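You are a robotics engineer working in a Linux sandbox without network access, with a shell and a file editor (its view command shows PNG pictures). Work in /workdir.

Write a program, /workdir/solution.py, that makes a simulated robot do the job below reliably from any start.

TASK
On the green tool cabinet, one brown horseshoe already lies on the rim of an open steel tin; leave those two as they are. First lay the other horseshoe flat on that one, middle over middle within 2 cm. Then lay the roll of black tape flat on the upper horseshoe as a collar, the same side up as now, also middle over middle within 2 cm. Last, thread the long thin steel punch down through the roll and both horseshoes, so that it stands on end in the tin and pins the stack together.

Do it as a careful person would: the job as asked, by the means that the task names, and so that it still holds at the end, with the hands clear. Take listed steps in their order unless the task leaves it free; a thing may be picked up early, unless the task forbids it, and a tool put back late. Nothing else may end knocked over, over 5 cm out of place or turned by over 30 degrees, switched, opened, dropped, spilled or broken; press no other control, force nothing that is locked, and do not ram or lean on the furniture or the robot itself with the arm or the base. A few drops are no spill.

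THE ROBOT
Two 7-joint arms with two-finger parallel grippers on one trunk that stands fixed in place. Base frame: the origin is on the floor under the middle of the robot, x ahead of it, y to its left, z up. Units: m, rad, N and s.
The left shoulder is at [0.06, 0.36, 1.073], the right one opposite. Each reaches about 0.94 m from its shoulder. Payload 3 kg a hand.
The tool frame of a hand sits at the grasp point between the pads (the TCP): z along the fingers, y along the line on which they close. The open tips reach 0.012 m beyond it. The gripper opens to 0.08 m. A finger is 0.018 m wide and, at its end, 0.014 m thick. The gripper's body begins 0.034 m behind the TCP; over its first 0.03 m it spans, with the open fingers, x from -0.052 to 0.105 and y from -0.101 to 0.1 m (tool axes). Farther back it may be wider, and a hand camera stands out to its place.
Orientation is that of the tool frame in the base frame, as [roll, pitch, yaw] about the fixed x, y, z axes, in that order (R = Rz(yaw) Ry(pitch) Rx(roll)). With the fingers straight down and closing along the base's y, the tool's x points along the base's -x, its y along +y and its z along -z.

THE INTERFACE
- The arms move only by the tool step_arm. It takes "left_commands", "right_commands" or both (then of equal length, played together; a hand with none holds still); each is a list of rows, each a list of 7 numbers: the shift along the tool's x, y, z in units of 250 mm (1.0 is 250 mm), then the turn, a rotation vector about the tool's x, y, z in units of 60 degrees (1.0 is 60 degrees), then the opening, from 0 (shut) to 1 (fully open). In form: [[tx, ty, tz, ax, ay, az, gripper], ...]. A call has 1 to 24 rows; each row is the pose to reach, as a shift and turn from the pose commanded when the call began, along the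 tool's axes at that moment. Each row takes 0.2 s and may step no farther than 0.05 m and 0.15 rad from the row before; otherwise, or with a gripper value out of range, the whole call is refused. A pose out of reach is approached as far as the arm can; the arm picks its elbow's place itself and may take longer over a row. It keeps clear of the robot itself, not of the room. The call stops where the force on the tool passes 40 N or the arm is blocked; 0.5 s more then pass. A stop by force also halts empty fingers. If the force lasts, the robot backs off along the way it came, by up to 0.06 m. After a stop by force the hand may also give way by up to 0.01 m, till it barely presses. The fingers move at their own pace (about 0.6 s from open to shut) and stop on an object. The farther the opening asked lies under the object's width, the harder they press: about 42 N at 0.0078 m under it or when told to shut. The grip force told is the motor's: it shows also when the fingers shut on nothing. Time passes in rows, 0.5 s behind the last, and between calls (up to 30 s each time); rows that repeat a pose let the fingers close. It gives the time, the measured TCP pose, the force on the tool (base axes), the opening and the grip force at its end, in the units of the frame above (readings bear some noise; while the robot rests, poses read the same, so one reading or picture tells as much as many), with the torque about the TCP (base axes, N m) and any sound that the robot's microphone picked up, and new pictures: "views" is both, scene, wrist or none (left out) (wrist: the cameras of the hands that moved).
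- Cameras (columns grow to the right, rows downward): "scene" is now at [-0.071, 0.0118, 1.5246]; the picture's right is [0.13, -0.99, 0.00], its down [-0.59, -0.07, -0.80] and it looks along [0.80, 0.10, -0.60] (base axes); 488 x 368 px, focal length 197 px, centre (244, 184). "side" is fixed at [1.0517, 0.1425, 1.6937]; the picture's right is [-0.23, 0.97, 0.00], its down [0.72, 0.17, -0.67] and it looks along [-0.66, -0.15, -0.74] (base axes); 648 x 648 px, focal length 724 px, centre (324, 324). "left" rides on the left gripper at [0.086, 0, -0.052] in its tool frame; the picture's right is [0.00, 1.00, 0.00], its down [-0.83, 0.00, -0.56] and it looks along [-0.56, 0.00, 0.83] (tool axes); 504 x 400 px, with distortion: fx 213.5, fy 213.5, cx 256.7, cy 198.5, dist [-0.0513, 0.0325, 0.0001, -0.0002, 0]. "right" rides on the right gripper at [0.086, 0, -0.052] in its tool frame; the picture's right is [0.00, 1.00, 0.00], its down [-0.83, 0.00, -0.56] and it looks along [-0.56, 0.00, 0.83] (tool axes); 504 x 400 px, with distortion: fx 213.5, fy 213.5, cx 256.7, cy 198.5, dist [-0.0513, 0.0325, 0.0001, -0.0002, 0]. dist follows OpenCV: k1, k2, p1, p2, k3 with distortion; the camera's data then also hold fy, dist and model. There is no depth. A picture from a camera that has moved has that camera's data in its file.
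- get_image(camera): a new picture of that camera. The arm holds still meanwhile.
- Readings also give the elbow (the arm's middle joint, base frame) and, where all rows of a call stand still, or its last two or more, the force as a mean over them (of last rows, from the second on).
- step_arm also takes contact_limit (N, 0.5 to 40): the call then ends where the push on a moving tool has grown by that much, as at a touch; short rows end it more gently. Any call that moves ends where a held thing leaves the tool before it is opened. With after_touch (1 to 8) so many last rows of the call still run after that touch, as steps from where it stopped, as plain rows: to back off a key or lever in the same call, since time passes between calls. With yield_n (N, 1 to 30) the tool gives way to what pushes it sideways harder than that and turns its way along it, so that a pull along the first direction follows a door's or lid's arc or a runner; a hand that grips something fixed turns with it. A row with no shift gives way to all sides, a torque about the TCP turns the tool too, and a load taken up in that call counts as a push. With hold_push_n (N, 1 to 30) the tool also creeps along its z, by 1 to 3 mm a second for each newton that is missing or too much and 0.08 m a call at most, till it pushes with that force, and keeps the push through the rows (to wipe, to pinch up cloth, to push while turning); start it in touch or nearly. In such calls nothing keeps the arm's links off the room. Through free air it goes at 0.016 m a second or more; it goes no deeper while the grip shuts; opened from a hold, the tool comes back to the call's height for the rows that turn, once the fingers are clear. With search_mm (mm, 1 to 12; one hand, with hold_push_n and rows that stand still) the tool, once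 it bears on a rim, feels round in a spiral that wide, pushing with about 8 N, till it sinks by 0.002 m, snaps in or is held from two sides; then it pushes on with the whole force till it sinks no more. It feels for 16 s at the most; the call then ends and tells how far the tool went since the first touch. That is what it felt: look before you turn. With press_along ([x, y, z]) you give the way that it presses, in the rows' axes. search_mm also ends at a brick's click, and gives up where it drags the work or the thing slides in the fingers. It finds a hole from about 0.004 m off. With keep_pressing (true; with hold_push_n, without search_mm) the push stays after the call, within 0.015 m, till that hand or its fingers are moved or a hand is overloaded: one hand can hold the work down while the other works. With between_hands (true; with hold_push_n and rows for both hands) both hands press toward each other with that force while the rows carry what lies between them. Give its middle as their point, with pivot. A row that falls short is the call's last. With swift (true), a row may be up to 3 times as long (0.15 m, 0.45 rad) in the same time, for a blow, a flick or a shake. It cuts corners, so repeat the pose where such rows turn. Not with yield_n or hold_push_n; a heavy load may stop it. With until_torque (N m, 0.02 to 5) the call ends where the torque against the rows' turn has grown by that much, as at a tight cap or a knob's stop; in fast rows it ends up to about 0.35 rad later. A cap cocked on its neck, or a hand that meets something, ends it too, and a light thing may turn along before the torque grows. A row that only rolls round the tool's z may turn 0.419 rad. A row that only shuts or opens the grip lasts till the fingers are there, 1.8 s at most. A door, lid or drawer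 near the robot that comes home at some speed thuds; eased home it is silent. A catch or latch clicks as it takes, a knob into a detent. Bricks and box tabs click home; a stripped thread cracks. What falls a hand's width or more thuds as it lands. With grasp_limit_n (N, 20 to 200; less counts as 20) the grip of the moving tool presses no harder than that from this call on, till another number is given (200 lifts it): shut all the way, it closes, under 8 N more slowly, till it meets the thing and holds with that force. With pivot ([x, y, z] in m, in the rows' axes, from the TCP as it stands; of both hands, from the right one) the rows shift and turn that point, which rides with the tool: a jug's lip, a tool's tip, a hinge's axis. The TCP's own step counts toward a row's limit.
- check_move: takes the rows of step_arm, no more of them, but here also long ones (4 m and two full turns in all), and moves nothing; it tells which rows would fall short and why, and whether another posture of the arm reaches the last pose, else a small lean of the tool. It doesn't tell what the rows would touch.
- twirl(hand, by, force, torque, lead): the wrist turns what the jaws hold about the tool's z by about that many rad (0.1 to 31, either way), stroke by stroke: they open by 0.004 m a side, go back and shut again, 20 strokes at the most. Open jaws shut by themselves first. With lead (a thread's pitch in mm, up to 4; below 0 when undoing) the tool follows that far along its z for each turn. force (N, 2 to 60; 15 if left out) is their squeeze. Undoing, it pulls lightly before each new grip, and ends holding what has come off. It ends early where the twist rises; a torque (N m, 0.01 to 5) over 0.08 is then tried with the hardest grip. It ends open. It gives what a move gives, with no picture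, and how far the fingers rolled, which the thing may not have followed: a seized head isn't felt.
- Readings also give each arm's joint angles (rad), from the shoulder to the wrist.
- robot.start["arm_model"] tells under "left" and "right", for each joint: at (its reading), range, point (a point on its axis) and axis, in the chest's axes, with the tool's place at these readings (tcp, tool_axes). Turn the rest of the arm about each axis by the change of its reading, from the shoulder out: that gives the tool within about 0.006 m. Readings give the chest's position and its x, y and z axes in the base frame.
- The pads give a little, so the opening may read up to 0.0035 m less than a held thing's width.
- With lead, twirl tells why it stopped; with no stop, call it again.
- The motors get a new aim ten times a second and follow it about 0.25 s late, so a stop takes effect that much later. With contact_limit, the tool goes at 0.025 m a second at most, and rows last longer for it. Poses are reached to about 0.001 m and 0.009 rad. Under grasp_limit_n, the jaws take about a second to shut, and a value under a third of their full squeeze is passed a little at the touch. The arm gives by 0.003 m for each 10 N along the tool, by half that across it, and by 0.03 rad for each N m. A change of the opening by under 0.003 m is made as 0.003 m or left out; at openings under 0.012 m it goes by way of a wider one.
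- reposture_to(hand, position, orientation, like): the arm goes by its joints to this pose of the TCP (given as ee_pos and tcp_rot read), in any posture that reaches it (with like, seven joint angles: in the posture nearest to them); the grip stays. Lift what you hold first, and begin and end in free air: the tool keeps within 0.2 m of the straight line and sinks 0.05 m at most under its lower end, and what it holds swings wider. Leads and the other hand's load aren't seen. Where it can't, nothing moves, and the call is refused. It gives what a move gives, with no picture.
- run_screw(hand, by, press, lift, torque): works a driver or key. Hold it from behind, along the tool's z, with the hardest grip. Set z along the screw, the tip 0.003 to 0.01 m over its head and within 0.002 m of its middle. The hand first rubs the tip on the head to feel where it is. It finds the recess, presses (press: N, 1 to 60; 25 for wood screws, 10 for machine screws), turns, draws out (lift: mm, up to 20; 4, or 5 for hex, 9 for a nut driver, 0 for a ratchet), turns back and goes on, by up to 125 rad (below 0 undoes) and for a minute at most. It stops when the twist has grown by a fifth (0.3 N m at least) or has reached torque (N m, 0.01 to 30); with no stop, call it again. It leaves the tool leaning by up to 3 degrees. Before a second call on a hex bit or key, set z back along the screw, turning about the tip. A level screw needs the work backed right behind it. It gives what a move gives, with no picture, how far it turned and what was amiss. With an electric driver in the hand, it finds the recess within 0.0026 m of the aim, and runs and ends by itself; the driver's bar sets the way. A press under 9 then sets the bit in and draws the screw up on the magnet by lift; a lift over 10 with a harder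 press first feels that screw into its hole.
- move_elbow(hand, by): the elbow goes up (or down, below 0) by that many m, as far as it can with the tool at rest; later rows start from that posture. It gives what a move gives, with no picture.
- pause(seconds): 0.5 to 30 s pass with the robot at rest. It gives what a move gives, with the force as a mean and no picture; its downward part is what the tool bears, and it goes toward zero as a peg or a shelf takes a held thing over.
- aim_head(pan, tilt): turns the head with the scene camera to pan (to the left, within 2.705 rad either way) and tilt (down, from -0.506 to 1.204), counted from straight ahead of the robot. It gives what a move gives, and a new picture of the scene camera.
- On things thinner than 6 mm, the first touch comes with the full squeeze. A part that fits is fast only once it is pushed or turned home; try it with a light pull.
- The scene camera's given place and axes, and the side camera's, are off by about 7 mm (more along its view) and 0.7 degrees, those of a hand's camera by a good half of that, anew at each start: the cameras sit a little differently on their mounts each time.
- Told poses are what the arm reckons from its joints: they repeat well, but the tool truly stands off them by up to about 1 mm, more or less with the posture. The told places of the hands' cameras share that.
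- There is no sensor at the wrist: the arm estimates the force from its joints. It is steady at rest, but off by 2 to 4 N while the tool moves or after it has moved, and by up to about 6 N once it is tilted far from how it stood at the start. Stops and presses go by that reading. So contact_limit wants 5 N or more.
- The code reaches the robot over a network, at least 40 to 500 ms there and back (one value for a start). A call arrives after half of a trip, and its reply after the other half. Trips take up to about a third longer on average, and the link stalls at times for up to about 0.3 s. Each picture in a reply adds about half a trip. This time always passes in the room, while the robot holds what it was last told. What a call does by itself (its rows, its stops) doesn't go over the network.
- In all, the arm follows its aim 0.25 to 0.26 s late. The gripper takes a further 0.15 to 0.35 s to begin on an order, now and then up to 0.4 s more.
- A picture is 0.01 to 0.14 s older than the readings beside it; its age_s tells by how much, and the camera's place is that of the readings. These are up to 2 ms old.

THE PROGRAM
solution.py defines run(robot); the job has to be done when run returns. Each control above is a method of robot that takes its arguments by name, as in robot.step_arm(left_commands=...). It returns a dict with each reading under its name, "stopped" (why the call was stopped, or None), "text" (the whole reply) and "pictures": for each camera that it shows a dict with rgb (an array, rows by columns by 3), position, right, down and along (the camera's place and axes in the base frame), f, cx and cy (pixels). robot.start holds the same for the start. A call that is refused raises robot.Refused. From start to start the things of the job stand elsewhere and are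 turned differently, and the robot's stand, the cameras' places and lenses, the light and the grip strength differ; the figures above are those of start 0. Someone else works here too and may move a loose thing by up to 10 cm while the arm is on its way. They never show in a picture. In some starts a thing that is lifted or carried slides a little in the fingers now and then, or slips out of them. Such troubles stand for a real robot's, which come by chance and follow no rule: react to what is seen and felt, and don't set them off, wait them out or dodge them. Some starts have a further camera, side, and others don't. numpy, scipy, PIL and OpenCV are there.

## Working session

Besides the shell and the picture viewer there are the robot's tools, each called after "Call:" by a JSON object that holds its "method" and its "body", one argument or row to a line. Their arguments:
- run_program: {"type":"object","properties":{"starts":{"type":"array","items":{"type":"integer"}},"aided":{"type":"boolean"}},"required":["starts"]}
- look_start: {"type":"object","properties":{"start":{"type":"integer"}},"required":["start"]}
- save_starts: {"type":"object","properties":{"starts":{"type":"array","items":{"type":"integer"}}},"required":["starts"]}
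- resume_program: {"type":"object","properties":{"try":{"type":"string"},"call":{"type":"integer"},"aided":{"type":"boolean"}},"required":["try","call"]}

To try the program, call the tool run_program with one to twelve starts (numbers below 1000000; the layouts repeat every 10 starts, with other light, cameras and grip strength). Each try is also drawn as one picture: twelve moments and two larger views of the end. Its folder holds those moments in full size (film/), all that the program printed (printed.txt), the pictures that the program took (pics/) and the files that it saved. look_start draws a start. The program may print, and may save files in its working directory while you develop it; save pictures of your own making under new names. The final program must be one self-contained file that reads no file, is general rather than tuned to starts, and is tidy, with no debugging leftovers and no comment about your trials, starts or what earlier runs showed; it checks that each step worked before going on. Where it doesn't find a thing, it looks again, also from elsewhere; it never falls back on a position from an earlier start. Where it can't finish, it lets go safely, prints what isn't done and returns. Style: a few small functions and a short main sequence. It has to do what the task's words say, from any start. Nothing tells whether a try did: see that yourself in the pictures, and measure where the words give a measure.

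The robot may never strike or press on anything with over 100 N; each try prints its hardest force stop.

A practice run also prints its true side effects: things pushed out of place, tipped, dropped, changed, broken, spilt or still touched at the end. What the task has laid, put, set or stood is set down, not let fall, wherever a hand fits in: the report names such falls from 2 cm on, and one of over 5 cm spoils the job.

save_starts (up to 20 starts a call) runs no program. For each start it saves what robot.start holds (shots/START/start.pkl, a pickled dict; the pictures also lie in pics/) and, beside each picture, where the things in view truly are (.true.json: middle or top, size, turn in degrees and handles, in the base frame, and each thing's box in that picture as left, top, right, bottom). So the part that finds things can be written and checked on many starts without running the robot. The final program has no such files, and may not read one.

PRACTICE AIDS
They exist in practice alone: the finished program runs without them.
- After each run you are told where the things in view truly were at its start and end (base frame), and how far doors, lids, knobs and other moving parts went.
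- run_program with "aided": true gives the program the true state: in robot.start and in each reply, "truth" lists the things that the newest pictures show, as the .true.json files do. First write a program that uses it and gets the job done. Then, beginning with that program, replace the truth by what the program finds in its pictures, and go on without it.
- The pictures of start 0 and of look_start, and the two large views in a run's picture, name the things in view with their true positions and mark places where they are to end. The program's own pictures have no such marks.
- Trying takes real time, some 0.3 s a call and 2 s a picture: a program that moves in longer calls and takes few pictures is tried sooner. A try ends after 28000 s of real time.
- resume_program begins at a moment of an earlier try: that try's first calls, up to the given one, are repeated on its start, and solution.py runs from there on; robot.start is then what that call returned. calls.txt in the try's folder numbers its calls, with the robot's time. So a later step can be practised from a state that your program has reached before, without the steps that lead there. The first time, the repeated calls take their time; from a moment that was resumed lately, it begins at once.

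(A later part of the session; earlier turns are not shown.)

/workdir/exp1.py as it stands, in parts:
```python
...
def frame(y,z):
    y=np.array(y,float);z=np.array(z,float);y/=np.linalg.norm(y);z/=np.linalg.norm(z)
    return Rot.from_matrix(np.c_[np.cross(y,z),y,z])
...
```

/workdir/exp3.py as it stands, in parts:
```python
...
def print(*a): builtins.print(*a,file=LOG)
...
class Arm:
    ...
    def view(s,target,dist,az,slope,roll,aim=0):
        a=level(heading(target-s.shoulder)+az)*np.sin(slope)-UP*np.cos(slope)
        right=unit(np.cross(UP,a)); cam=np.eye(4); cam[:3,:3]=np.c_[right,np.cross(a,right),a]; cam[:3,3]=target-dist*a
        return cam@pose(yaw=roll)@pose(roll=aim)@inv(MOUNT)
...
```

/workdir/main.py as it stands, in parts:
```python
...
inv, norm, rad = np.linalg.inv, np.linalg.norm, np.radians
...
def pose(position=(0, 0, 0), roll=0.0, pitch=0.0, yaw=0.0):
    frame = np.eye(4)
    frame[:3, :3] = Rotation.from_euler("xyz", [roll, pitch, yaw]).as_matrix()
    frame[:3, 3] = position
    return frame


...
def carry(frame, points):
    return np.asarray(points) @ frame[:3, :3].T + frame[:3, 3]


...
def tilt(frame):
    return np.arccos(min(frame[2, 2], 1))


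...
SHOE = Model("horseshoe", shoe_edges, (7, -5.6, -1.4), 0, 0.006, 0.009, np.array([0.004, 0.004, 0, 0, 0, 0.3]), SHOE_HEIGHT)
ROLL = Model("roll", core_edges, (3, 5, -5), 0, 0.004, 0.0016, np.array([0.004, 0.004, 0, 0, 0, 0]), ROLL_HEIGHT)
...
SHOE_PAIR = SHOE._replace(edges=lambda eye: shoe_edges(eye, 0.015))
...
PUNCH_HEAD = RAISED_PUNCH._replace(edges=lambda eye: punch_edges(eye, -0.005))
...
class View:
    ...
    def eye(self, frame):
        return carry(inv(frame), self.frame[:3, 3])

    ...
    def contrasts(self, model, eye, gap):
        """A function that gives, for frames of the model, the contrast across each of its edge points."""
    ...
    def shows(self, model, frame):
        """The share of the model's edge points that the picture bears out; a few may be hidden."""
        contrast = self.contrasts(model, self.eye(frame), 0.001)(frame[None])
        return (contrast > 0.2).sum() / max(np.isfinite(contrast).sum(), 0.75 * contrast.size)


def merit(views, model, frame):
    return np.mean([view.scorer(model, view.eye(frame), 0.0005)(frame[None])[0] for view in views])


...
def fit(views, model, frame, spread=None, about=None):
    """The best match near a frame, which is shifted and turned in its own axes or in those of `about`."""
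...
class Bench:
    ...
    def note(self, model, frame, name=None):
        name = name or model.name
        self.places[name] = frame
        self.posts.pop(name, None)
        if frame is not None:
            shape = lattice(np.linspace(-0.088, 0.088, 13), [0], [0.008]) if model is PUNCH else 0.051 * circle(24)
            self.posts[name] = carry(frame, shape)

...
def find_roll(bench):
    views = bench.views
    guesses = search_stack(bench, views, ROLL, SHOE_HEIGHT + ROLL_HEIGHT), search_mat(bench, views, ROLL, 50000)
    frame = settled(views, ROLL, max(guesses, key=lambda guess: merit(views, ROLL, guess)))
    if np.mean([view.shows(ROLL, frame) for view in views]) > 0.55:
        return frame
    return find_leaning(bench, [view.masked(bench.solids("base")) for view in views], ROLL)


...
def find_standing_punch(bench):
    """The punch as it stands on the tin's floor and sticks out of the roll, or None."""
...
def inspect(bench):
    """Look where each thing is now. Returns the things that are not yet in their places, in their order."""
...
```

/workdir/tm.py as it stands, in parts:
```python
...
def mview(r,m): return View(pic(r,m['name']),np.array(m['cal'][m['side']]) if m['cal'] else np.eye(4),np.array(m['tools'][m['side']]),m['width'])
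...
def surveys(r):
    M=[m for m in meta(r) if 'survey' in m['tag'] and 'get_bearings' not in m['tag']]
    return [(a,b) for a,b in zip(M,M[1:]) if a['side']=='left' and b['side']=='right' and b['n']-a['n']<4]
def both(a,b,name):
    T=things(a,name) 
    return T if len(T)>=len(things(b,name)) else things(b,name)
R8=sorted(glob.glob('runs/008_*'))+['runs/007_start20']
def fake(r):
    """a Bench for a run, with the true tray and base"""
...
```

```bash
    with suppress(Trouble):
        if arm.opening < OPEN and arm.tool[2, 3] < bench.safe:
            arm.release(AJAR, AJAR)
    arm.opening = OPEN
    try:
        bench.park(arm)
    except Trouble:
        berth = bench.berth(arm)
        angles = Rotation.from_matrix(berth[:3, :3]).as_euler("xyz")
        arm.reply = arm.robot.reposture_to(hand=arm.side, position=berth[:3, 3].tolist(), orientation=angles.tolist(),
                                           like=list(arm.robot.start[arm.side + "_joint angles"]))


# ---------------------------------------------------------------- the horseshoe and the roll

def ring_grips(model):
    """Grips on a ring's wall from above, in its frame, each with a cost: a shoe hangs best from its toe."""
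    wall = (SHOE_OUTER + SHOE_INNER) / 2
    for side in (-np.pi / 2, np.pi / 2):
        if model is SHOE:
            for angle, lean in product(rad(np.arange(-120, 121, 10)), rad([0, -25, 25])):
                point, across = level(angle) * wall + 0.0055 * UP, heading(level(angle) / wall)
                yield pose(point, np.pi, lean, across + side), abs(angle) / 4 + 2 * abs(lean)
        else:
            for angle in rad(np.arange(0, 360, 10)):
                yield pose(level(angle) * (CORE_INNER + ROLL_OUTER) / 2 - 0.016 * UP, np.pi, 0, angle + side), 0


def ring_plans(bench, model, goal):
    """Ways to grip a ring and lay it at a goal: cost, arm, grip and the tool's frame at the goal."""
    turns = rad(np.arange(-70, 71, 10) if model is SHOE else np.arange(-180, 180, 15))
    goals = [(goal @ pose(yaw=turn), (turn / 2) ** 2 if model is SHOE else 0) for turn in turns]
    hand = hand_points(AJAR)
    for (local, cost), arm in product(ring_grips(model), bench.arms):
        grip = bench.places[model.name] @ local
        room, strain = bench.room(carry(grip, hand), model.name), arm.strain(raised(grip, 0.06))
        if room > 0.001 and strain < 1:
            places = [(4 * arm.strain(raised(frame @ local, 0.04)) ** 2 + extra, frame @ local) for frame, extra in goals]
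            extra, place = min(places, key=lambda option: option[0] + 0.1 * turned(grip, option[1]))
            room = min(room, bench.room(carry(place, hand), model.name, "base", "horseshoe"))
            swing = abs(arm.coordinates(grip)[5] - arm.coordinates(place)[5])
            extra += 4 * strain ** 2 + 100 * max(0.015 - room, 0) + 0.1 * swing + 2 * norm(grip[:3, 3] - arm.shoulder)
            yield cost + extra, arm, grip, [place]


def ring_in_hand(bench, arm, model, held, gripped):
    """Where a ring sits in the fingers now. It must not have sunk far since it was gripped."""
    view, tool = arm.look().masked(bench.solids("base")), arm.tool
    overlap = 0.012 - gripped[2, 3]
    model = model._replace(shade=0.7 if model is SHOE else 0, coarse=model.coarse / 2)
    spread = np.array([0.005, 0.0015, 0.002 + overlap / 4, 0.07, 0.2, 0.05])
    frame = tool @ held
    near = fit([view], model, frame, spread / 8, tool)
    seen = search([view], model, jitter(np.tile(frame, (20000, 1, 1)), spread, tool), spread / 5, tool)
    slid = apart(seen, frame) > 0.003 or turned(seen, frame) > rad(4)
    if slid and merit([view], model, seen) > 1.1 * merit([view], model, near) and view.shows(model, seen) > 0.5:
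        held = inv(tool) @ seen
    sunk = inv(held)[2, 3] - inv(gripped)[2, 3]
    require(sunk < 0.45 * overlap or bench.setbacks > 5, "it is sliding out of the fingers")
    return held


def drift(bench, arm, ring, below):
    """How far the top of the stack lies from where it was thought to be, as the idle hand sees it."""
    view = bench.other(arm).look().masked([carry(ring, 0.07 * circle(18) - height * UP) for height in (0, 0.02, 0.04)])
    height = below[2, 3] - bench.places["base"][2, 3]
    model = SHOE_PAIR if height > SHOE_HEIGHT / 2 else SHOE
    seen = search_stack(bench, [view], model, height)
    return offset(below, seen) * (confirmed([view], model, seen, 0.8) and apart(below, seen) > 0.008)


def lay(bench, model):
    """Lay a ring flat on the stack, middle over middle."""
    ring, below = bench.places[model.name], bench.places["base" if model is SHOE else "horseshoe"]
    arm, grip, (place,) = choose(bench, ring_plans(bench, model, raised(below, model.height)))
    goal = place @ inv(grip) @ ring
    clearance = 0.02 if model is SHOE else 0.035
    held = gripped = pick(bench, arm, model, grip)
    away = arm.shoulder - goal[:3, 3] if bench.on_stack(ring) else offset(goal, ring)
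    beside = raised(pose(0.14 * level(heading(away))) @ goal, clearance)
    if not bench.on_stack(ring) and norm(away) < 0.13:
        arm.move(raised(pose(offset(ring, beside)) @ arm.tool, 0.012), step=0.01)
    arm.move(raised(arm.tool, max(beside[2, 3] - ring[2, 3], clearance) + 0.06 * np.sin(tilt(ring))), step=0.015)
    if not bench.on_stack(ring):
        held = ring_in_hand(bench, arm, model, held, gripped)
    arm.move(beside @ inv(held))
    shift = pose(drift(bench, arm, beside, below))
    if model is SHOE:
        bench.note(SHOE, shift @ below, "base")
    held = ring_in_hand(bench, arm, model, held, gripped)
    arm.move(beside @ inv(held), raised(shift @ goal, clearance) @ inv(held))
    arm.set_down(shift @ goal @ inv(held), clearance - 0.003)
    arm.release(0.04, 0.04)


# ---------------------------------------------------------------- the punch

def bearing(arm, point):
    """The yaw of the punch as it is tipped upright: the fingers then point a little inward of the arm's reach."""
    return np.pi + heading(point - arm.shoulder) - arm.sign * rad(35)


def raising(arm, punch, spot):
    """Frames of the punch as it is raised like a pole: its tip keeps low, so that its weight cannot swing it in the fingers."""
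    tip = carry(punch, PUNCH_X[-1] * AHEAD)
    first = arm.coordinates(punch @ PUNCH_GRIP)[5]
    frames = []
    for share in np.linspace(0, 1, 13)[1:]:
        point = tip + (spot - tip) * share * [1, 1, 0] + 0.02 * share ** 3 * UP
        yaw = first + (bearing(arm, spot) - first) * share ** 2
        frames.append(pose(point, 0, (share - 1) * np.pi / 2, yaw) @ UPRIGHT)
    return frames


def punch_plans(bench):
    """Ways to grip the punch and raise it at a free spot that the other hand sees."""
    punch, stack = bench.places["punch"], bench.places["roll"][:3, 3]
    grip, tip = punch @ PUNCH_GRIP, carry(punch, PUNCH_X[-1] * AHEAD)
    hand, shaft = hand_points(0.016), lattice(np.linspace(-0.095, 0.095, 9), [-0.008, 0.008], [0.002])
    require(bench.room(carry(grip, hand_points(AJAR)), "punch") > 0.001, "there is no room for the fingers")
    for arm, spot in product(bench.arms, tip + lattice(np.linspace(-0.15, 0.15, 9), np.linspace(-0.15, 0.15, 9), [0])):
        frames = raising(arm, punch, spot)
        tools = [frame @ PUNCH_GRIP for frame in frames]
        strain = max(arm.strain(tool) for tool in [grip, *tools[2::3]])
        if strain < 1 and bench.inside(spot) > 0.04:
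            room = bench.room(np.vstack([carry(tool, hand) for tool in tools] + [carry(frame, shaft) for frame in frames[2:]]), "punch")
            eye = bench.vantage(bench.other(arm))
            in_line = abs(level(heading(spot - eye) + np.pi / 2) @ (stack - eye))
            cost = 100 * max(0.025 - room, 0) + 4 * strain ** 2 + 3 * norm(spot - tip) + 2 * norm(spot - arm.shoulder)
            if room > 0:
                yield cost + 10 * max(0.13 - bench.inside(spot), 0) + 20 * max(0.09 - in_line, 0), arm, grip, tools


def punch_in_hand(bench, arm, held, least):
    """Where the punch sits in the fingers: the other hand sees from the side whether it has swung or slid clearly."""
    tool = arm.tool
    view = bench.watch(bench.other(arm), (tool @ held)[:3, 3] + 0.04 * UP)
    fine = np.array([0.002, 0.002, 0.002, 0.002, 0.02, 0.002])
    frames = jitter(np.tile(tool @ held, (10000, 1, 1)), np.array([0.004, 0.002, 0.004, 0.003, 0.2, 0.003]), tool)
    seen, near = search([view], RAISED_PUNCH, frames, fine, tool), fit([view], RAISED_PUNCH, tool @ held, fine * [1, 1, 1, 1, 0, 1], tool)
    if view.shows(RAISED_PUNCH, seen) < 0.55 or merit([view], RAISED_PUNCH, seen) < least * merit([view], RAISED_PUNCH, near):
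        return held
    seen = inv(tool) @ seen
    swung = pose(pitch=heading(held[[0, 2], 0]) - heading(seen[[0, 2], 0])) @ held
    return swung @ pose((inv(swung) @ seen)[0, 3] * AHEAD)


def thread(bench, model):
    """Stand the punch in the tin, already leaning toward the roll's wall, and ease it against that wall."""
    arm, grip, tools = choose(bench, punch_plans(bench))
    upright, roll = tools[-1] @ inv(PUNCH_GRIP), bench.places["roll"][:3, 3]
    held = pick(bench, arm, model, grip)
    arm.move(*(frame @ inv(held) for frame in raising(arm, arm.tool @ held, carry(upright, PUNCH_X[-1] * AHEAD))))
    held = punch_in_hand(bench, arm, held, 0.9)
    floor = pose([*roll[:2], bench.middle[2] + TIN_FLOOR], yaw=bearing(arm, roll))
    goal = floor @ pose(-0.006 * arm.sign * LEFT, arm.sign * rad(8.5)) @ UPRIGHT
    above = raised(goal, roll[2] - floor[2, 3] + 0.03)
    arm.move(raised(upright, above[2, 3] - upright[2, 3]) @ inv(held), above @ inv(held))
    held = punch_in_hand(bench, arm, held, 1.2)
    arm.move(above @ inv(held), step=0.01)
    arm.set_down(goal @ inv(held), 0.03)
    arm.release(*np.arange(0.016, 0.058, 0.003))


# ---------------------------------------------------------------- the job

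def run(robot):
    bench, left, reason = Bench(robot), [SHOE, ROLL, PUNCH], "it does not stay in place"
    for _ in range(ROUNDS):
        try:
            if bench.tray is None:
                get_bearings(bench)
            left = inspect(bench)
            if not left:
                print("Done: the horseshoes and the roll are stacked, and the punch stands in the tin.")
                return
            require(bench.places[left[0].name] is not None, "it is not to be seen")
            (thread if left[0] is PUNCH else lay)(bench, left[0])
            bench.setbacks = 0
        except (Trouble, robot.Refused) as error:
            bench.setbacks, reason = bench.setbacks + 1, error
            for arm in sorted(bench.arms, key=lambda arm: arm.tool[2, 3]):
                with suppress(robot.Refused):
                    recover(bench, arm)
    print(f"Not in place: {', '.join(model.name for model in left)} ({reason}).")
E
python - <<'E'
s=open('/workdir/part1.py').read()+open('/workdir/part2.py').read()
s=s.replace("from copy import copy\n","from contextlib import suppress\nfrom copy import copy\nfrom itertools import product\n")
s=s.replace("OPEN, AJAR = 0.08, 0.044\n","OPEN, AJAR, POST_RADIUS = 0.08, 0.044, 0.012\n")
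s=s.replace('''# ---------------------------------------------------------------- models of the things''','''UPRIGHT = pose(pitch=np.pi / 2) @ pose(-PUNCH_X[-1] * AHEAD)  # the punch standing on its tip at the origin
PUNCH_GRIP = pose([-0.06, 0, 0.0085], np.pi, rad(-35))  # the tool in the frame of the lying punch


# ---------------------------------------------------------------- models of the things''')
open('/workdir/main.py','w').write(s)
E
rm part1.py part2.py
cat >> tm.py <<'E'
def fake(r):
    """a Bench for a run, with the true tray and base"""
    M=meta(r); b=Bench.__new__(Bench); b.places={}; b.posts={}; b.setbacks=0
    p=[t for m in M[:8] for t in things(m,'hot punch')][0]
    b.tray=pose([p['centre'][0]+.125,p['centre'][1],.96]); b.middle=b.tray[:3,3]
    base=max([t for m in M[:4] for t in things(m,'horseshoe')],key=lambda t:t['centre'][2])
    b.note(SHOE,shoe_frame(base),'base'); b.survey=lambda:None
    b.posts['measure']=b.middle+[.139,-.22,.07]+np.r_[0.033 * circle(14), 0.012 * circle(4)]
    return b
E
cat > t20.py <<'E'
from tm import *
import sys,time
def sh(views,model,f): return ' '.join('%.2f'%v.shows(model,f) for v in views)+' m%.2f'%merit(views,model,f)
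for r in R8:
    b=fake(r); S=surveys(r); seen=set()
    for a,c in S:
        t=both(a,c,'duct tape')[0]; key=(tuple(t['centre']),len(seen)%1,tuple(both(a,c,'hot punch')[0]['centre']))
        if sum(k==key for k,_ in seen)>=2: continue
        seen.add((key,a['n']))
        V=b.views=[mview(r,a),mview(r,c)]
        g=[search_stack(b,V,ROLL,.056),search_mat(b,V,ROLL,50000)]
        if t['centre'][2]<1.03: g=g[::-1]
        f=settled(V,ROLL,g[0])
        print(r[-2:],a['n'],'stack' if t['centre'][2]>1.03 else 'mat  ','err',((g[0][:2,3]-t['centre'][:2])*1000).round(1),'true',sh(V,ROLL,g[0]),'| false',sh(V,ROLL,g[1]),'TILT' if f is not g[0] else '')
E
python t20.py
```

```text
21 34 mat   err [-0.3 -0.8] true 0.94 0.67 m0.47 | false 0.15 0.57 m0.14 
21 57 mat   err [ 0.  -0.5] true 0.93 0.64 m0.51 | false 0.12 0.64 m0.14 
21 83 stack err [ 0.1 -1.3] true 0.82 0.88 m0.55 | false 0.51 0.25 m0.12 
21 87 stack err [ 0.5 -1. ] true 0.81 0.93 m0.59 | false 0.35 0.31 m0.13 
21 138 stack err [-0.6 -1. ] true 0.74 0.85 m0.53 | false 0.17 0.51 m0.11 
21 142 stack err [ 0.3 -0.5] true 0.88 0.96 m0.67 | false 0.51 0.26 m0.15 
22 34 mat   err [-1.5 -1.3] true 1.00 1.00 m0.61 | false 0.12 0.71 m0.21 
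22 56 mat   err [-1.  -0.6] true 1.00 1.00 m0.69 | false 0.14 0.64 m0.20 
22 75 mat   err [-0.7  0.1] true 1.00 1.00 m0.65 | false 0.22 0.62 m0.19 
22 97 stack err [-1.2 -0.8] true 0.71 1.00 m0.62 | false 0.33 0.32 m0.12 
22 101 stack err [-1.6 -0.4] true 0.75 1.00 m0.67 | false 0.44 0.19 m0.13 
22 128 stack err [-0.7 -0.1] true 0.74 0.94 m0.68 | false 0.51 0.17 m0.12 
22 132 stack err [-0.6  0.1] true 0.74 0.94 m0.72 | false 0.40 0.21 m0.15 
23 34 mat   err [-0.3  0.2] true 0.61 0.65 m0.36 | false 0.31 0.61 m0.16 
23 56 mat   err [-2.  -1.3] true 0.61 0.51 m0.32 | false 0.31 0.58 m0.13 
24 34 mat   err [-0.4 -1. ] true 1.00 0.89 m0.72 | false 0.57 0.03 m0.14 
24 56 mat   err [-0.1 -1. ] true 1.00 0.94 m0.72 | false 0.21 0.72 m0.22 
24 82 stack err [-1.4 -1.2] true 0.85 0.97 m0.62 | false 0.12 0.39 m0.11 
24 86 stack err [-2.4 -1.8] true 0.71 0.83 m0.49 | false 0.22 0.40 m0.13 
24 113 stack err [-1.  -1.5] true 0.76 0.92 m0.62 | false 0.29 0.25 m0.11 
25 34 mat   err [-1.5 -0.2] true 0.89 0.94 m0.55 | false 0.21 0.57 m0.15 
25 56 mat   err [-1.9 -0. ] true 0.96 0.99 m0.62 | false 0.67 0.31 m0.17 
25 121 mat   err [-0.6 -0.1] true 0.94 1.00 m0.69 | false 0.11 0.60 m0.17 
25 125 mat   err [-0.4  0. ] true 0.94 1.00 m0.68 | false 0.18 0.60 m0.17 
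25 147 stack err [-1.4  0.2] true 0.72 1.00 m0.52 | false 0.58 0.25 m0.14 
25 151 stack err [-1.1  0.4] true 0.76 1.00 m0.52 | false 0.56 0.21 m0.11 
25 178 stack err [-0.8  0.2] true 0.81 0.93 m0.59 | false 0.57 0.31 m0.14 
25 182 stack err [-0.9  0.1] true 0.83 0.93 m0.60 | false 0.53 0.24 m0.13 
26 34 mat   err [ 0.2 -0.4] true 1.00 0.99 m0.76 | false 0.61 0.22 m0.17 
26 56 mat   err [ 0.1 -0.3] true 1.00 1.00 m0.71 | false 0.11 0.67 m0.19 
26 82 stack err [-0.3  1.6] true 1.00 0.96 m0.59 | false 0.00 0.50 m0.11 
26 86 stack err [-0.  1.] true 0.83 0.96 m0.56 | false 0.43 0.15 m0.10 
26 117 stack err [-0.   1.4] true 0.78 0.90 m0.54 | false 0.46 0.29 m0.10 
26 121 stack err [0.  1.5] true 0.82 0.94 m0.55 | false 0.18 0.52 m0.12 
27 34 mat   err [-1.2 -1.5] true 1.00 0.88 m0.63 | false 0.62 0.03 m0.14 
27 56 mat   err [-1.3 -1.1] true 1.00 0.92 m0.68 | false 0.18 0.67 m0.24 
27 82 stack err [-1.7 -1.1] true 0.74 0.86 m0.54 | false 0.44 0.31 m0.11 
27 86 stack err [-2.7 -1.7] true 0.82 0.89 m0.57 | false 0.42 0.43 m0.10 
27 113 stack err [-1.2 -1.3] true 0.78 0.93 m0.64 | false 0.14 0.40 m0.14 
27 117 stack err [-1.  -1.2] true 0.72 0.78 m0.56 | false 0.33 0.18 m0.11 
28 34 mat   err [-2.3 -1.4] true 0.99 0.76 m0.52 | false 0.65 0.11 m0.14 
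28 56 mat   err [-1.7 -1.6] true 1.00 0.88 m0.56 | false 0.19 0.64 m0.20 
28 82 stack err [-1.4 -1.1] true 0.85 0.96 m0.62 | false 0.18 0.35 m0.08 
28 86 stack err [-1.9 -1.2] true 0.81 0.72 m0.48 | false 0.22 0.44 m0.12 
28 121 stack err [-1.8 -1.3] true 0.88 0.97 m0.62 | false 0.33 0.42 m0.10 
29 34 mat   err [-1.2 -1.3] true 0.90 0.88 m0.52 | false 0.62 0.06 m0.15 
29 51 mat   err [-0.7 -1. ] true 0.86 0.94 m0.53 | false 0.61 0.10 m0.18 
20 34 mat   err [-1.4 -1.8] true 0.97 1.00 m0.59 | false 0.22 0.71 m0.20 
20 57 mat   err [-0.5 -1.3] true 0.96 0.94 m0.59 | false 0.22 0.71 m0.20 
20 83 stack err [-1.2 -0.4] true 0.83 1.00 m0.63 | false 0.51 0.19 m0.12 
20 87 stack err [-1.5 -0.7] true 0.86 1.00 m0.61 | false 0.25 0.18 m0.08 
20 114 stack err [-0.8 -1.3] true 0.79 0.94 m0.67 | false 0.40 0.29 m0.13 
```

```bash
cd /workdir && python - <<'E'
s=open('main.py').read()
s=s.replace("    if np.mean([view.shows(ROLL, frame) for view in views]) > 0.55:\n","    if merit(views, ROLL, frame) > 0.27:\n")
open('main.py','w').write(s)
E
cat > t21.py <<'E'
from tm import *
import sys,time,main
LOG=[]
old=main.confirmed
def conf(views,model,frame,least):
    r=old(views,model,frame,least)
    nm='pair' if model is SHOE_PAIR else 'head' if model is PUNCH_HEAD else model.name[:5]
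    LOG.append('%s%s(%s m%.2f%s)'%('+' if r else '-',nm,' '.join('%.2f'%v.shows(model,frame) for v in views),merit(views,model,frame),' t%d'%np.degrees(tilt(frame)) if model is SHOE and tilt(frame)>.05 else '')); return r
main.confirmed=conf
runs=[r for a in sys.argv[1:] for r in sorted(glob.glob('runs/'+a))]
for r in runs:
    b=fake(r); S=surveys(r); seen=[]
    for a,c in S:
        key=[t['centre'] for n in ('horseshoe','duct tape','hot punch') for t in both(a,c,n)]
        if seen.count(key)>=1: continue
        seen.append(key); LOG.clear()
        b.views=[mview(r,a),mview(r,c)]; t0=time.time()
        left=inspect(b)
        out=[]
        f=b.places.get('horseshoe')
        if f is not None:
            T=min(both(a,c,'horseshoe'),key=lambda t:norm(np.subtract(t['centre'],carry(f,[.0065,0,-.004]))))
            out.append('S%s'%((carry(f,[.0065,0,-.004])-T['centre'])*1000).round().astype(int))
        f=b.places['punch']; T=both(a,c,'hot punch')[0]
        if f is not None: out.append('P%s'%((f[:3,3]-T['centre'])*1000).round().astype(int))
        print(r[-2:],a['n'],''.join(m.name[0] for m in left) or 'DONE',*out,*LOG,'%.0fs'%(time.time()-t0))
E
(python t21.py '008_start2[1-5]' > a.txt & python t21.py '008_start2[6-9]' 007_start20 > b.txt; wait); cat a.txt b.txt
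```

```text
21 34 hrp S[ 0 -1  0] P[0 0 0] +horse(1.00 1.00 m0.63) +horse(0.99 0.93 m0.50) +punch(0.98 0.99 m0.79) 6s
21 57 rp S[1 2 0] P[ 1 -1  0] +pair(0.93 0.78 m0.38) -horse(0.40 0.21 m0.10) -horse(0.14 0.31 m0.11 t51) +punch(0.98 0.90 m0.73) 9s
21 83 p S[1 2 0] P[1 0 0] +punch(0.97 0.98 m0.81) 3s
21 138 DONE S[1 2 0] -punch(0.25 0.20 m0.08) +head(0.90 0.87 m0.59) 4s
22 34 hrp S[-1  0  0] P[-1  0  0] +horse(0.65 1.00 m0.50) +horse(1.00 1.00 m0.65) +punch(0.93 0.87 m0.71) 6s
22 56 rp S[-2  1  0] P[-2  1  0] +pair(0.89 0.99 m0.53) -horse(0.31 0.25 m0.11 t10) -horse(0.39 0.28 m0.15 t64) +punch(0.95 0.94 m0.69) 9s
22 75 rp S[-2  1  0] P[-1  1  0] +pair(1.00 0.93 m0.54) -horse(0.29 0.38 m0.14) -horse(0.43 0.26 m0.17 t58) +punch(0.87 0.71 m0.53) 8s
22 97 p S[-2  1  0] P[-1  0  0] +punch(0.88 0.74 m0.58) 4s
22 128 DONE S[-2  1  0] -punch(0.24 0.35 m0.15) +head(0.68 0.74 m0.55) 5s
23 34 hrp S[ 0 -1  0] P[1 0 0] +pair(0.94 1.00 m0.53) +horse(1.00 0.91 m0.47) +horse(0.80 1.00 m0.45) +punch(0.91 0.71 m0.53) 6s
23 56 rp S[3 0 0] P[2 1 0] +pair(0.93 0.91 m0.39) -horse(0.17 0.09 m0.09) -horse(0.43 0.35 m0.16 t56) +punch(0.75 0.75 m0.46) 9s
24 34 hrp S[0 0 0] P[-1 -1  0] +horse(0.55 1.00 m0.46) +horse(1.00 1.00 m0.60) +punch(0.93 0.95 m0.73) 5s
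24 56 rp S[-1 -2  8] P[0 0 0] +pair(0.79 0.85 m0.43) -horse(0.20 0.36 m0.11 t6) -horse(0.18 0.28 m0.11 t44) +punch(0.87 0.94 m0.69) 9s
24 82 p S[-1 -2  8] P[0 0 0] +punch(0.90 0.99 m0.70) 4s
24 113 DONE S[-1 -2  8] -punch(0.33 0.48 m0.22) +head(0.80 0.74 m0.56) 4s
25 34 hrp S[-1 -1  0] P[-1  1  0] +horse(1.00 1.00 m0.62) +horse(1.00 1.00 m0.58) +punch(0.99 1.00 m0.79) 5s
25 56 hrp S[ 2 -2  0] P[0 1 0] +pair(0.84 0.74 m0.38) -horse(0.28 0.46 m0.19) -horse(0.17 0.43 m0.13 t66) +punch(0.98 1.00 m0.82) 7s
25 92 rp S[2 0 8] P[0 1 0] +pair(0.88 0.92 m0.44) -horse(0.42 0.15 m0.14) -horse(0.39 0.31 m0.18 t40) +punch(0.90 0.99 m0.77) 7s
25 121 hrp P[-1  1  0] -horse(0.41 0.35 m0.17 t6) -horse(0.36 0.24 m0.16 t61) +punch(1.00 1.00 m0.79) 8s
25 147 hrp P[-1  1  0] +punch(0.98 0.98 m0.78) 3s
26 34 hrp S[1 0 0] P[0 1 0] +horse(1.00 1.00 m0.62) +horse(1.00 1.00 m0.58) +punch(0.91 0.99 m0.69) 6s
26 56 rp S[3 6 0] P[0 1 0] +pair(0.94 0.91 m0.48) -horse(0.34 0.23 m0.12) -horse(0.39 0.21 m0.16 t30) +punch(0.90 0.97 m0.67) 9s
26 82 p S[3 6 0] P[-2  1  0] +punch(0.88 0.90 m0.63) 4s
26 117 DONE S[3 6 0] -punch(0.20 0.17 m0.06) +head(0.92 0.76 m0.61) 4s
27 34 hrp S[-1 -1  0] P[ 0 -1  0] +horse(1.00 1.00 m0.69) +horse(1.00 1.00 m0.60) +punch(0.99 0.91 m0.77) 5s
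27 56 rp S[ 1 -2  0] P[0 0 0] +pair(0.95 0.94 m0.52) -horse(0.25 0.40 m0.14) -horse(0.40 0.19 m0.16 t32) +punch(0.98 0.89 m0.77) 8s
27 82 p S[ 1 -2  0] P[-2  0  0] +punch(0.98 0.80 m0.68) 3s
27 113 DONE S[ 1 -2  0] -punch(0.50 0.11 m0.19) +head(0.81 0.69 m0.58) 4s
28 34 hrp S[-1 -1  0] P[-1 -1  0] +horse(1.00 1.00 m0.57) +horse(0.99 1.00 m0.59) +punch(0.95 1.00 m0.75) 6s
28 56 rp S[0 0 0] P[ 0 -1  0] +pair(0.93 0.96 m0.47) -horse(0.28 0.25 m0.11) -horse(0.17 0.34 m0.10 t53) +punch(0.90 1.00 m0.74) 9s
28 82 p S[0 0 0] P[-2 -1  0] +punch(0.94 0.99 m0.72) 4s
28 121 DONE S[-1  0  0] -punch(0.33 0.41 m0.19) +head(0.92 0.63 m0.56) 5s
29 34 hrp S[-1  1  0] P[-2  1  0] +horse(1.00 1.00 m0.66) +horse(1.00 1.00 m0.63) +punch(0.96 0.95 m0.69) 5s
29 51 hrp S[ 0  1 -2] P[-2  1  0] -horse(0.10 0.52 m0.12) +horse(1.00 0.97 m0.43 t44) +horse(0.94 0.85 m0.55) +punch(0.98 0.96 m0.64) 8s
20 34 hrp S[-1 -1  0] P[0 0 0] +horse(1.00 0.99 m0.58) +horse(1.00 1.00 m0.59) +punch(0.85 0.89 m0.65) 5s
20 57 rp S[-1 -3  0] P[1 0 0] +pair(0.96 0.81 m0.48) -horse(0.39 0.24 m0.15) -horse(0.40 0.31 m0.15 t63) +punch(0.86 0.94 m0.63) 8s
20 83 p S[-1 -3  0] P[0 0 0] +punch(0.87 0.97 m0.67) 3s
20 114 DONE S[-1 -3  0] -punch(0.40 0.49 m0.32) +head(0.80 0.82 m0.57) 4sTraceback (most recent call last):
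  File "/workdir/t21.py", line 18, in <module>
    left=inspect(b)
  File "/workdir/main.py", line 639, in inspect
    return [] if norm(offset(shoe, roll)) < 0.02 else [ROLL]
                      ~~~~~~^^^^^^^^^^^^
  File "/workdir/main.py", line 93, in offset
    return (b[:3, 3] - a[:3, 3]) * [1, 1, 0]
                       ~^^^^^^^
TypeError: 'NoneType' object is not subscriptable
```

```bash
cd /workdir && cat > t22.py <<'E'
from tm import *
import sys,time,main
old=main.confirmed
def conf(views,model,frame,least):
    print(' '.join('%.2f'%v.shows(model,frame) for v in views),'m%.2f'%merit(views,model,frame),'lean %.0f'%np.degrees(np.arccos(-frame[2,0])),(frame[:3,3]*1000).round(),end=' '); return old(views,model,frame,least)
main.confirmed=conf
for r in R8:
    b=fake(r); n=[0,0]
    for a,c in surveys(r):
        t=both(a,c,'duct tape')[0]; p=both(a,c,'hot punch')[0]
        if t['centre'][2]<1.03: continue
        k=int(p['tilt']<60); n[k]+=1
        if n[k]>2: continue
        b.views=[mview(r,a),mview(r,c)]; b.note(ROLL,pose(np.add(t['centre'],[0,0,.024])))
        print(r[-2:],a['n'],'STANDS' if k else 'lies  ',end=' '); find_standing_punch(b); print(*([p['centre'],p['tilt']] if k else []))
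E
python t22.py | sort -k3,3 -s
```

```text
21 138 STANDS 0.92 0.87 m0.59 lean 26 [ 731.   12. 1054.] [0.729, 0.008, 1.053] 22
21 142 STANDS 0.79 0.92 m0.59 lean 33 [ 730.   33. 1052.] [0.729, 0.008, 1.053] 22
22 128 STANDS 0.67 0.71 m0.55 lean 29 [ 611.  -28. 1047.] [0.651, -0.03, 1.059] 7
22 132 STANDS 0.81 0.70 m0.53 lean 7 [ 649.  -30. 1055.] [0.651, -0.03, 1.059] 7
24 113 STANDS 0.80 0.83 m0.56 lean 2 [ 707.   61. 1060.] [0.705, 0.056, 1.059] 5
25 178 STANDS 0.92 0.86 m0.66 lean 6 [ 766.  -21. 1055.] [0.765, -0.02, 1.059] 7
25 182 STANDS 0.94 0.69 m0.60 lean 3 [ 771.  -20. 1056.] [0.765, -0.02, 1.059] 7
26 117 STANDS 0.90 0.79 m0.63 lean 40 [ 695.  152. 1045.] [0.714, 0.172, 1.059] 3
26 121 STANDS 0.87 0.81 m0.60 lean 38 [ 698.  155. 1046.] [0.714, 0.172, 1.059] 3
27 113 STANDS 0.84 0.67 m0.58 lean 31 [ 728.   89. 1043.] [0.757, 0.112, 1.058] 8
27 117 STANDS 0.81 0.79 m0.56 lean 5 [ 761.  113. 1054.] [0.757, 0.112, 1.058] 8
28 121 STANDS 0.88 0.76 m0.56 lean 23 [ 668.    5. 1050.] [0.675, 0.018, 1.047] 31
20 114 STANDS 0.75 0.63 m0.53 lean 37 [ 690.  -14. 1047.] [0.716, -0.002, 1.058] 9
21 83 lies   0.79 0.71 m0.55 lean 31 [ 726.   12. 1051.] 
21 87 lies   0.87 0.69 m0.57 lean 38 [ 743.    1. 1047.] 
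22 97 lies   0.63 0.69 m0.50 lean 36 [ 618.  -25. 1048.] 
22 101 lies   0.77 0.66 m0.55 lean 35 [ 623.  -34. 1043.] 
24 82 lies   0.87 0.70 m0.60 lean 42 [ 682.   36. 1048.] 
24 86 lies   0.87 0.70 m0.58 lean 34 [ 672.   43. 1043.] 
25 147 lies   0.98 0.74 m0.60 lean 36 [ 730.  -11. 1048.] 
25 151 lies   0.94 0.73 m0.58 lean 37 [ 732.  -14. 1048.] 
26 82 lies   0.90 0.63 m0.56 lean 28 [ 681.  125. 1054.] 
26 86 lies   0.84 0.75 m0.61 lean 41 [ 694.  142. 1048.] 
27 82 lies   0.74 0.63 m0.53 lean 38 [ 737.   91. 1049.] 
27 86 lies   0.76 0.56 m0.49 lean 29 [ 733.  121. 1050.] 
28 82 lies   0.85 0.68 m0.57 lean 32 [ 671.    6. 1046.] 
28 86 lies   0.83 0.73 m0.56 lean 31 [ 670.   29. 1043.] 
20 83 lies   0.75 0.73 m0.54 lean 34 [ 682.    2. 1047.] 
20 87 lies   0.92 0.61 m0.54 lean 34 [ 680.  -32. 1050.] 
```

```bash
cd /workdir && cat > t22.py <<'E'
from tm import *
import sys,time,main
runs=[r for a in sys.argv[1:] for r in sorted(glob.glob('runs/'+a))]
for r in runs:
    b=fake(r); out=[[],[]]
    for a,c in surveys(r):
        t=both(a,c,'duct tape')[0]; p=both(a,c,'hot punch')
        if t['centre'][2]<1.03 or not p: continue
        k=int(p[0]['tilt']<60); o=[]
        for v in (mview(r,a),mview(r,c)):
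            f=fit([v],ROLL,pose(np.add(t['centre'],[0,0,.024])))
            c_=v.contrasts(ROLL,v.eye(f),.001)(f[None])[0][:36]
            c2=np.maximum(c_,np.roll(c_,1))
            o.append('%.2f'%(np.nanmin(c2)/np.nanmedian(c_)))
        out[k].append('/'.join(o))
    print(r[-2:],'lies',*out[0],'| STANDS',*out[1])
E
python t22.py '00[78]*'
```

```text
20 lies 0.65/0.72 0.62/0.65 | STANDS 0.06/0.18
21 lies | STANDS
21 lies 0.58/0.69 0.77/0.50 0.58/0.54 0.64/0.47 0.50/0.79 0.66/0.58 0.54/0.46 0.69/0.73 | STANDS -0.18/-0.13 0.19/-0.18 0.07/-1.23
22 lies 0.60/0.64 0.69/0.68 | STANDS 0.03/0.03 -0.09/0.08 0.03/0.07 0.01/-0.04 0.08/0.06
23 lies | STANDS
24 lies 0.70/0.67 0.78/0.72 | STANDS 0.00/0.05
25 lies 0.55/0.60 0.67/0.61 | STANDS 0.18/0.24 0.04/-0.30 0.08/0.18 0.01/-0.51 0.19/0.21 0.12/0.06 0.24/0.24
26 lies 0.79/0.41 0.70/0.58 0.79/0.75 | STANDS -0.23/-0.05 -0.16/0.08 0.06/0.09 -0.28/-0.09 -0.29/-0.04 -0.17/0.32
27 lies 0.60/0.60 0.67/0.70 | STANDS 0.17/-0.03 -0.04/0.06 -0.10/0.03 -0.01/-0.08 0.23/-0.10 -0.03/0.01 0.09/0.09
28 lies 0.71/0.79 0.57/0.66 0.70/0.58 0.70/0.81 | STANDS 0.65/0.57
29 lies | STANDS
```

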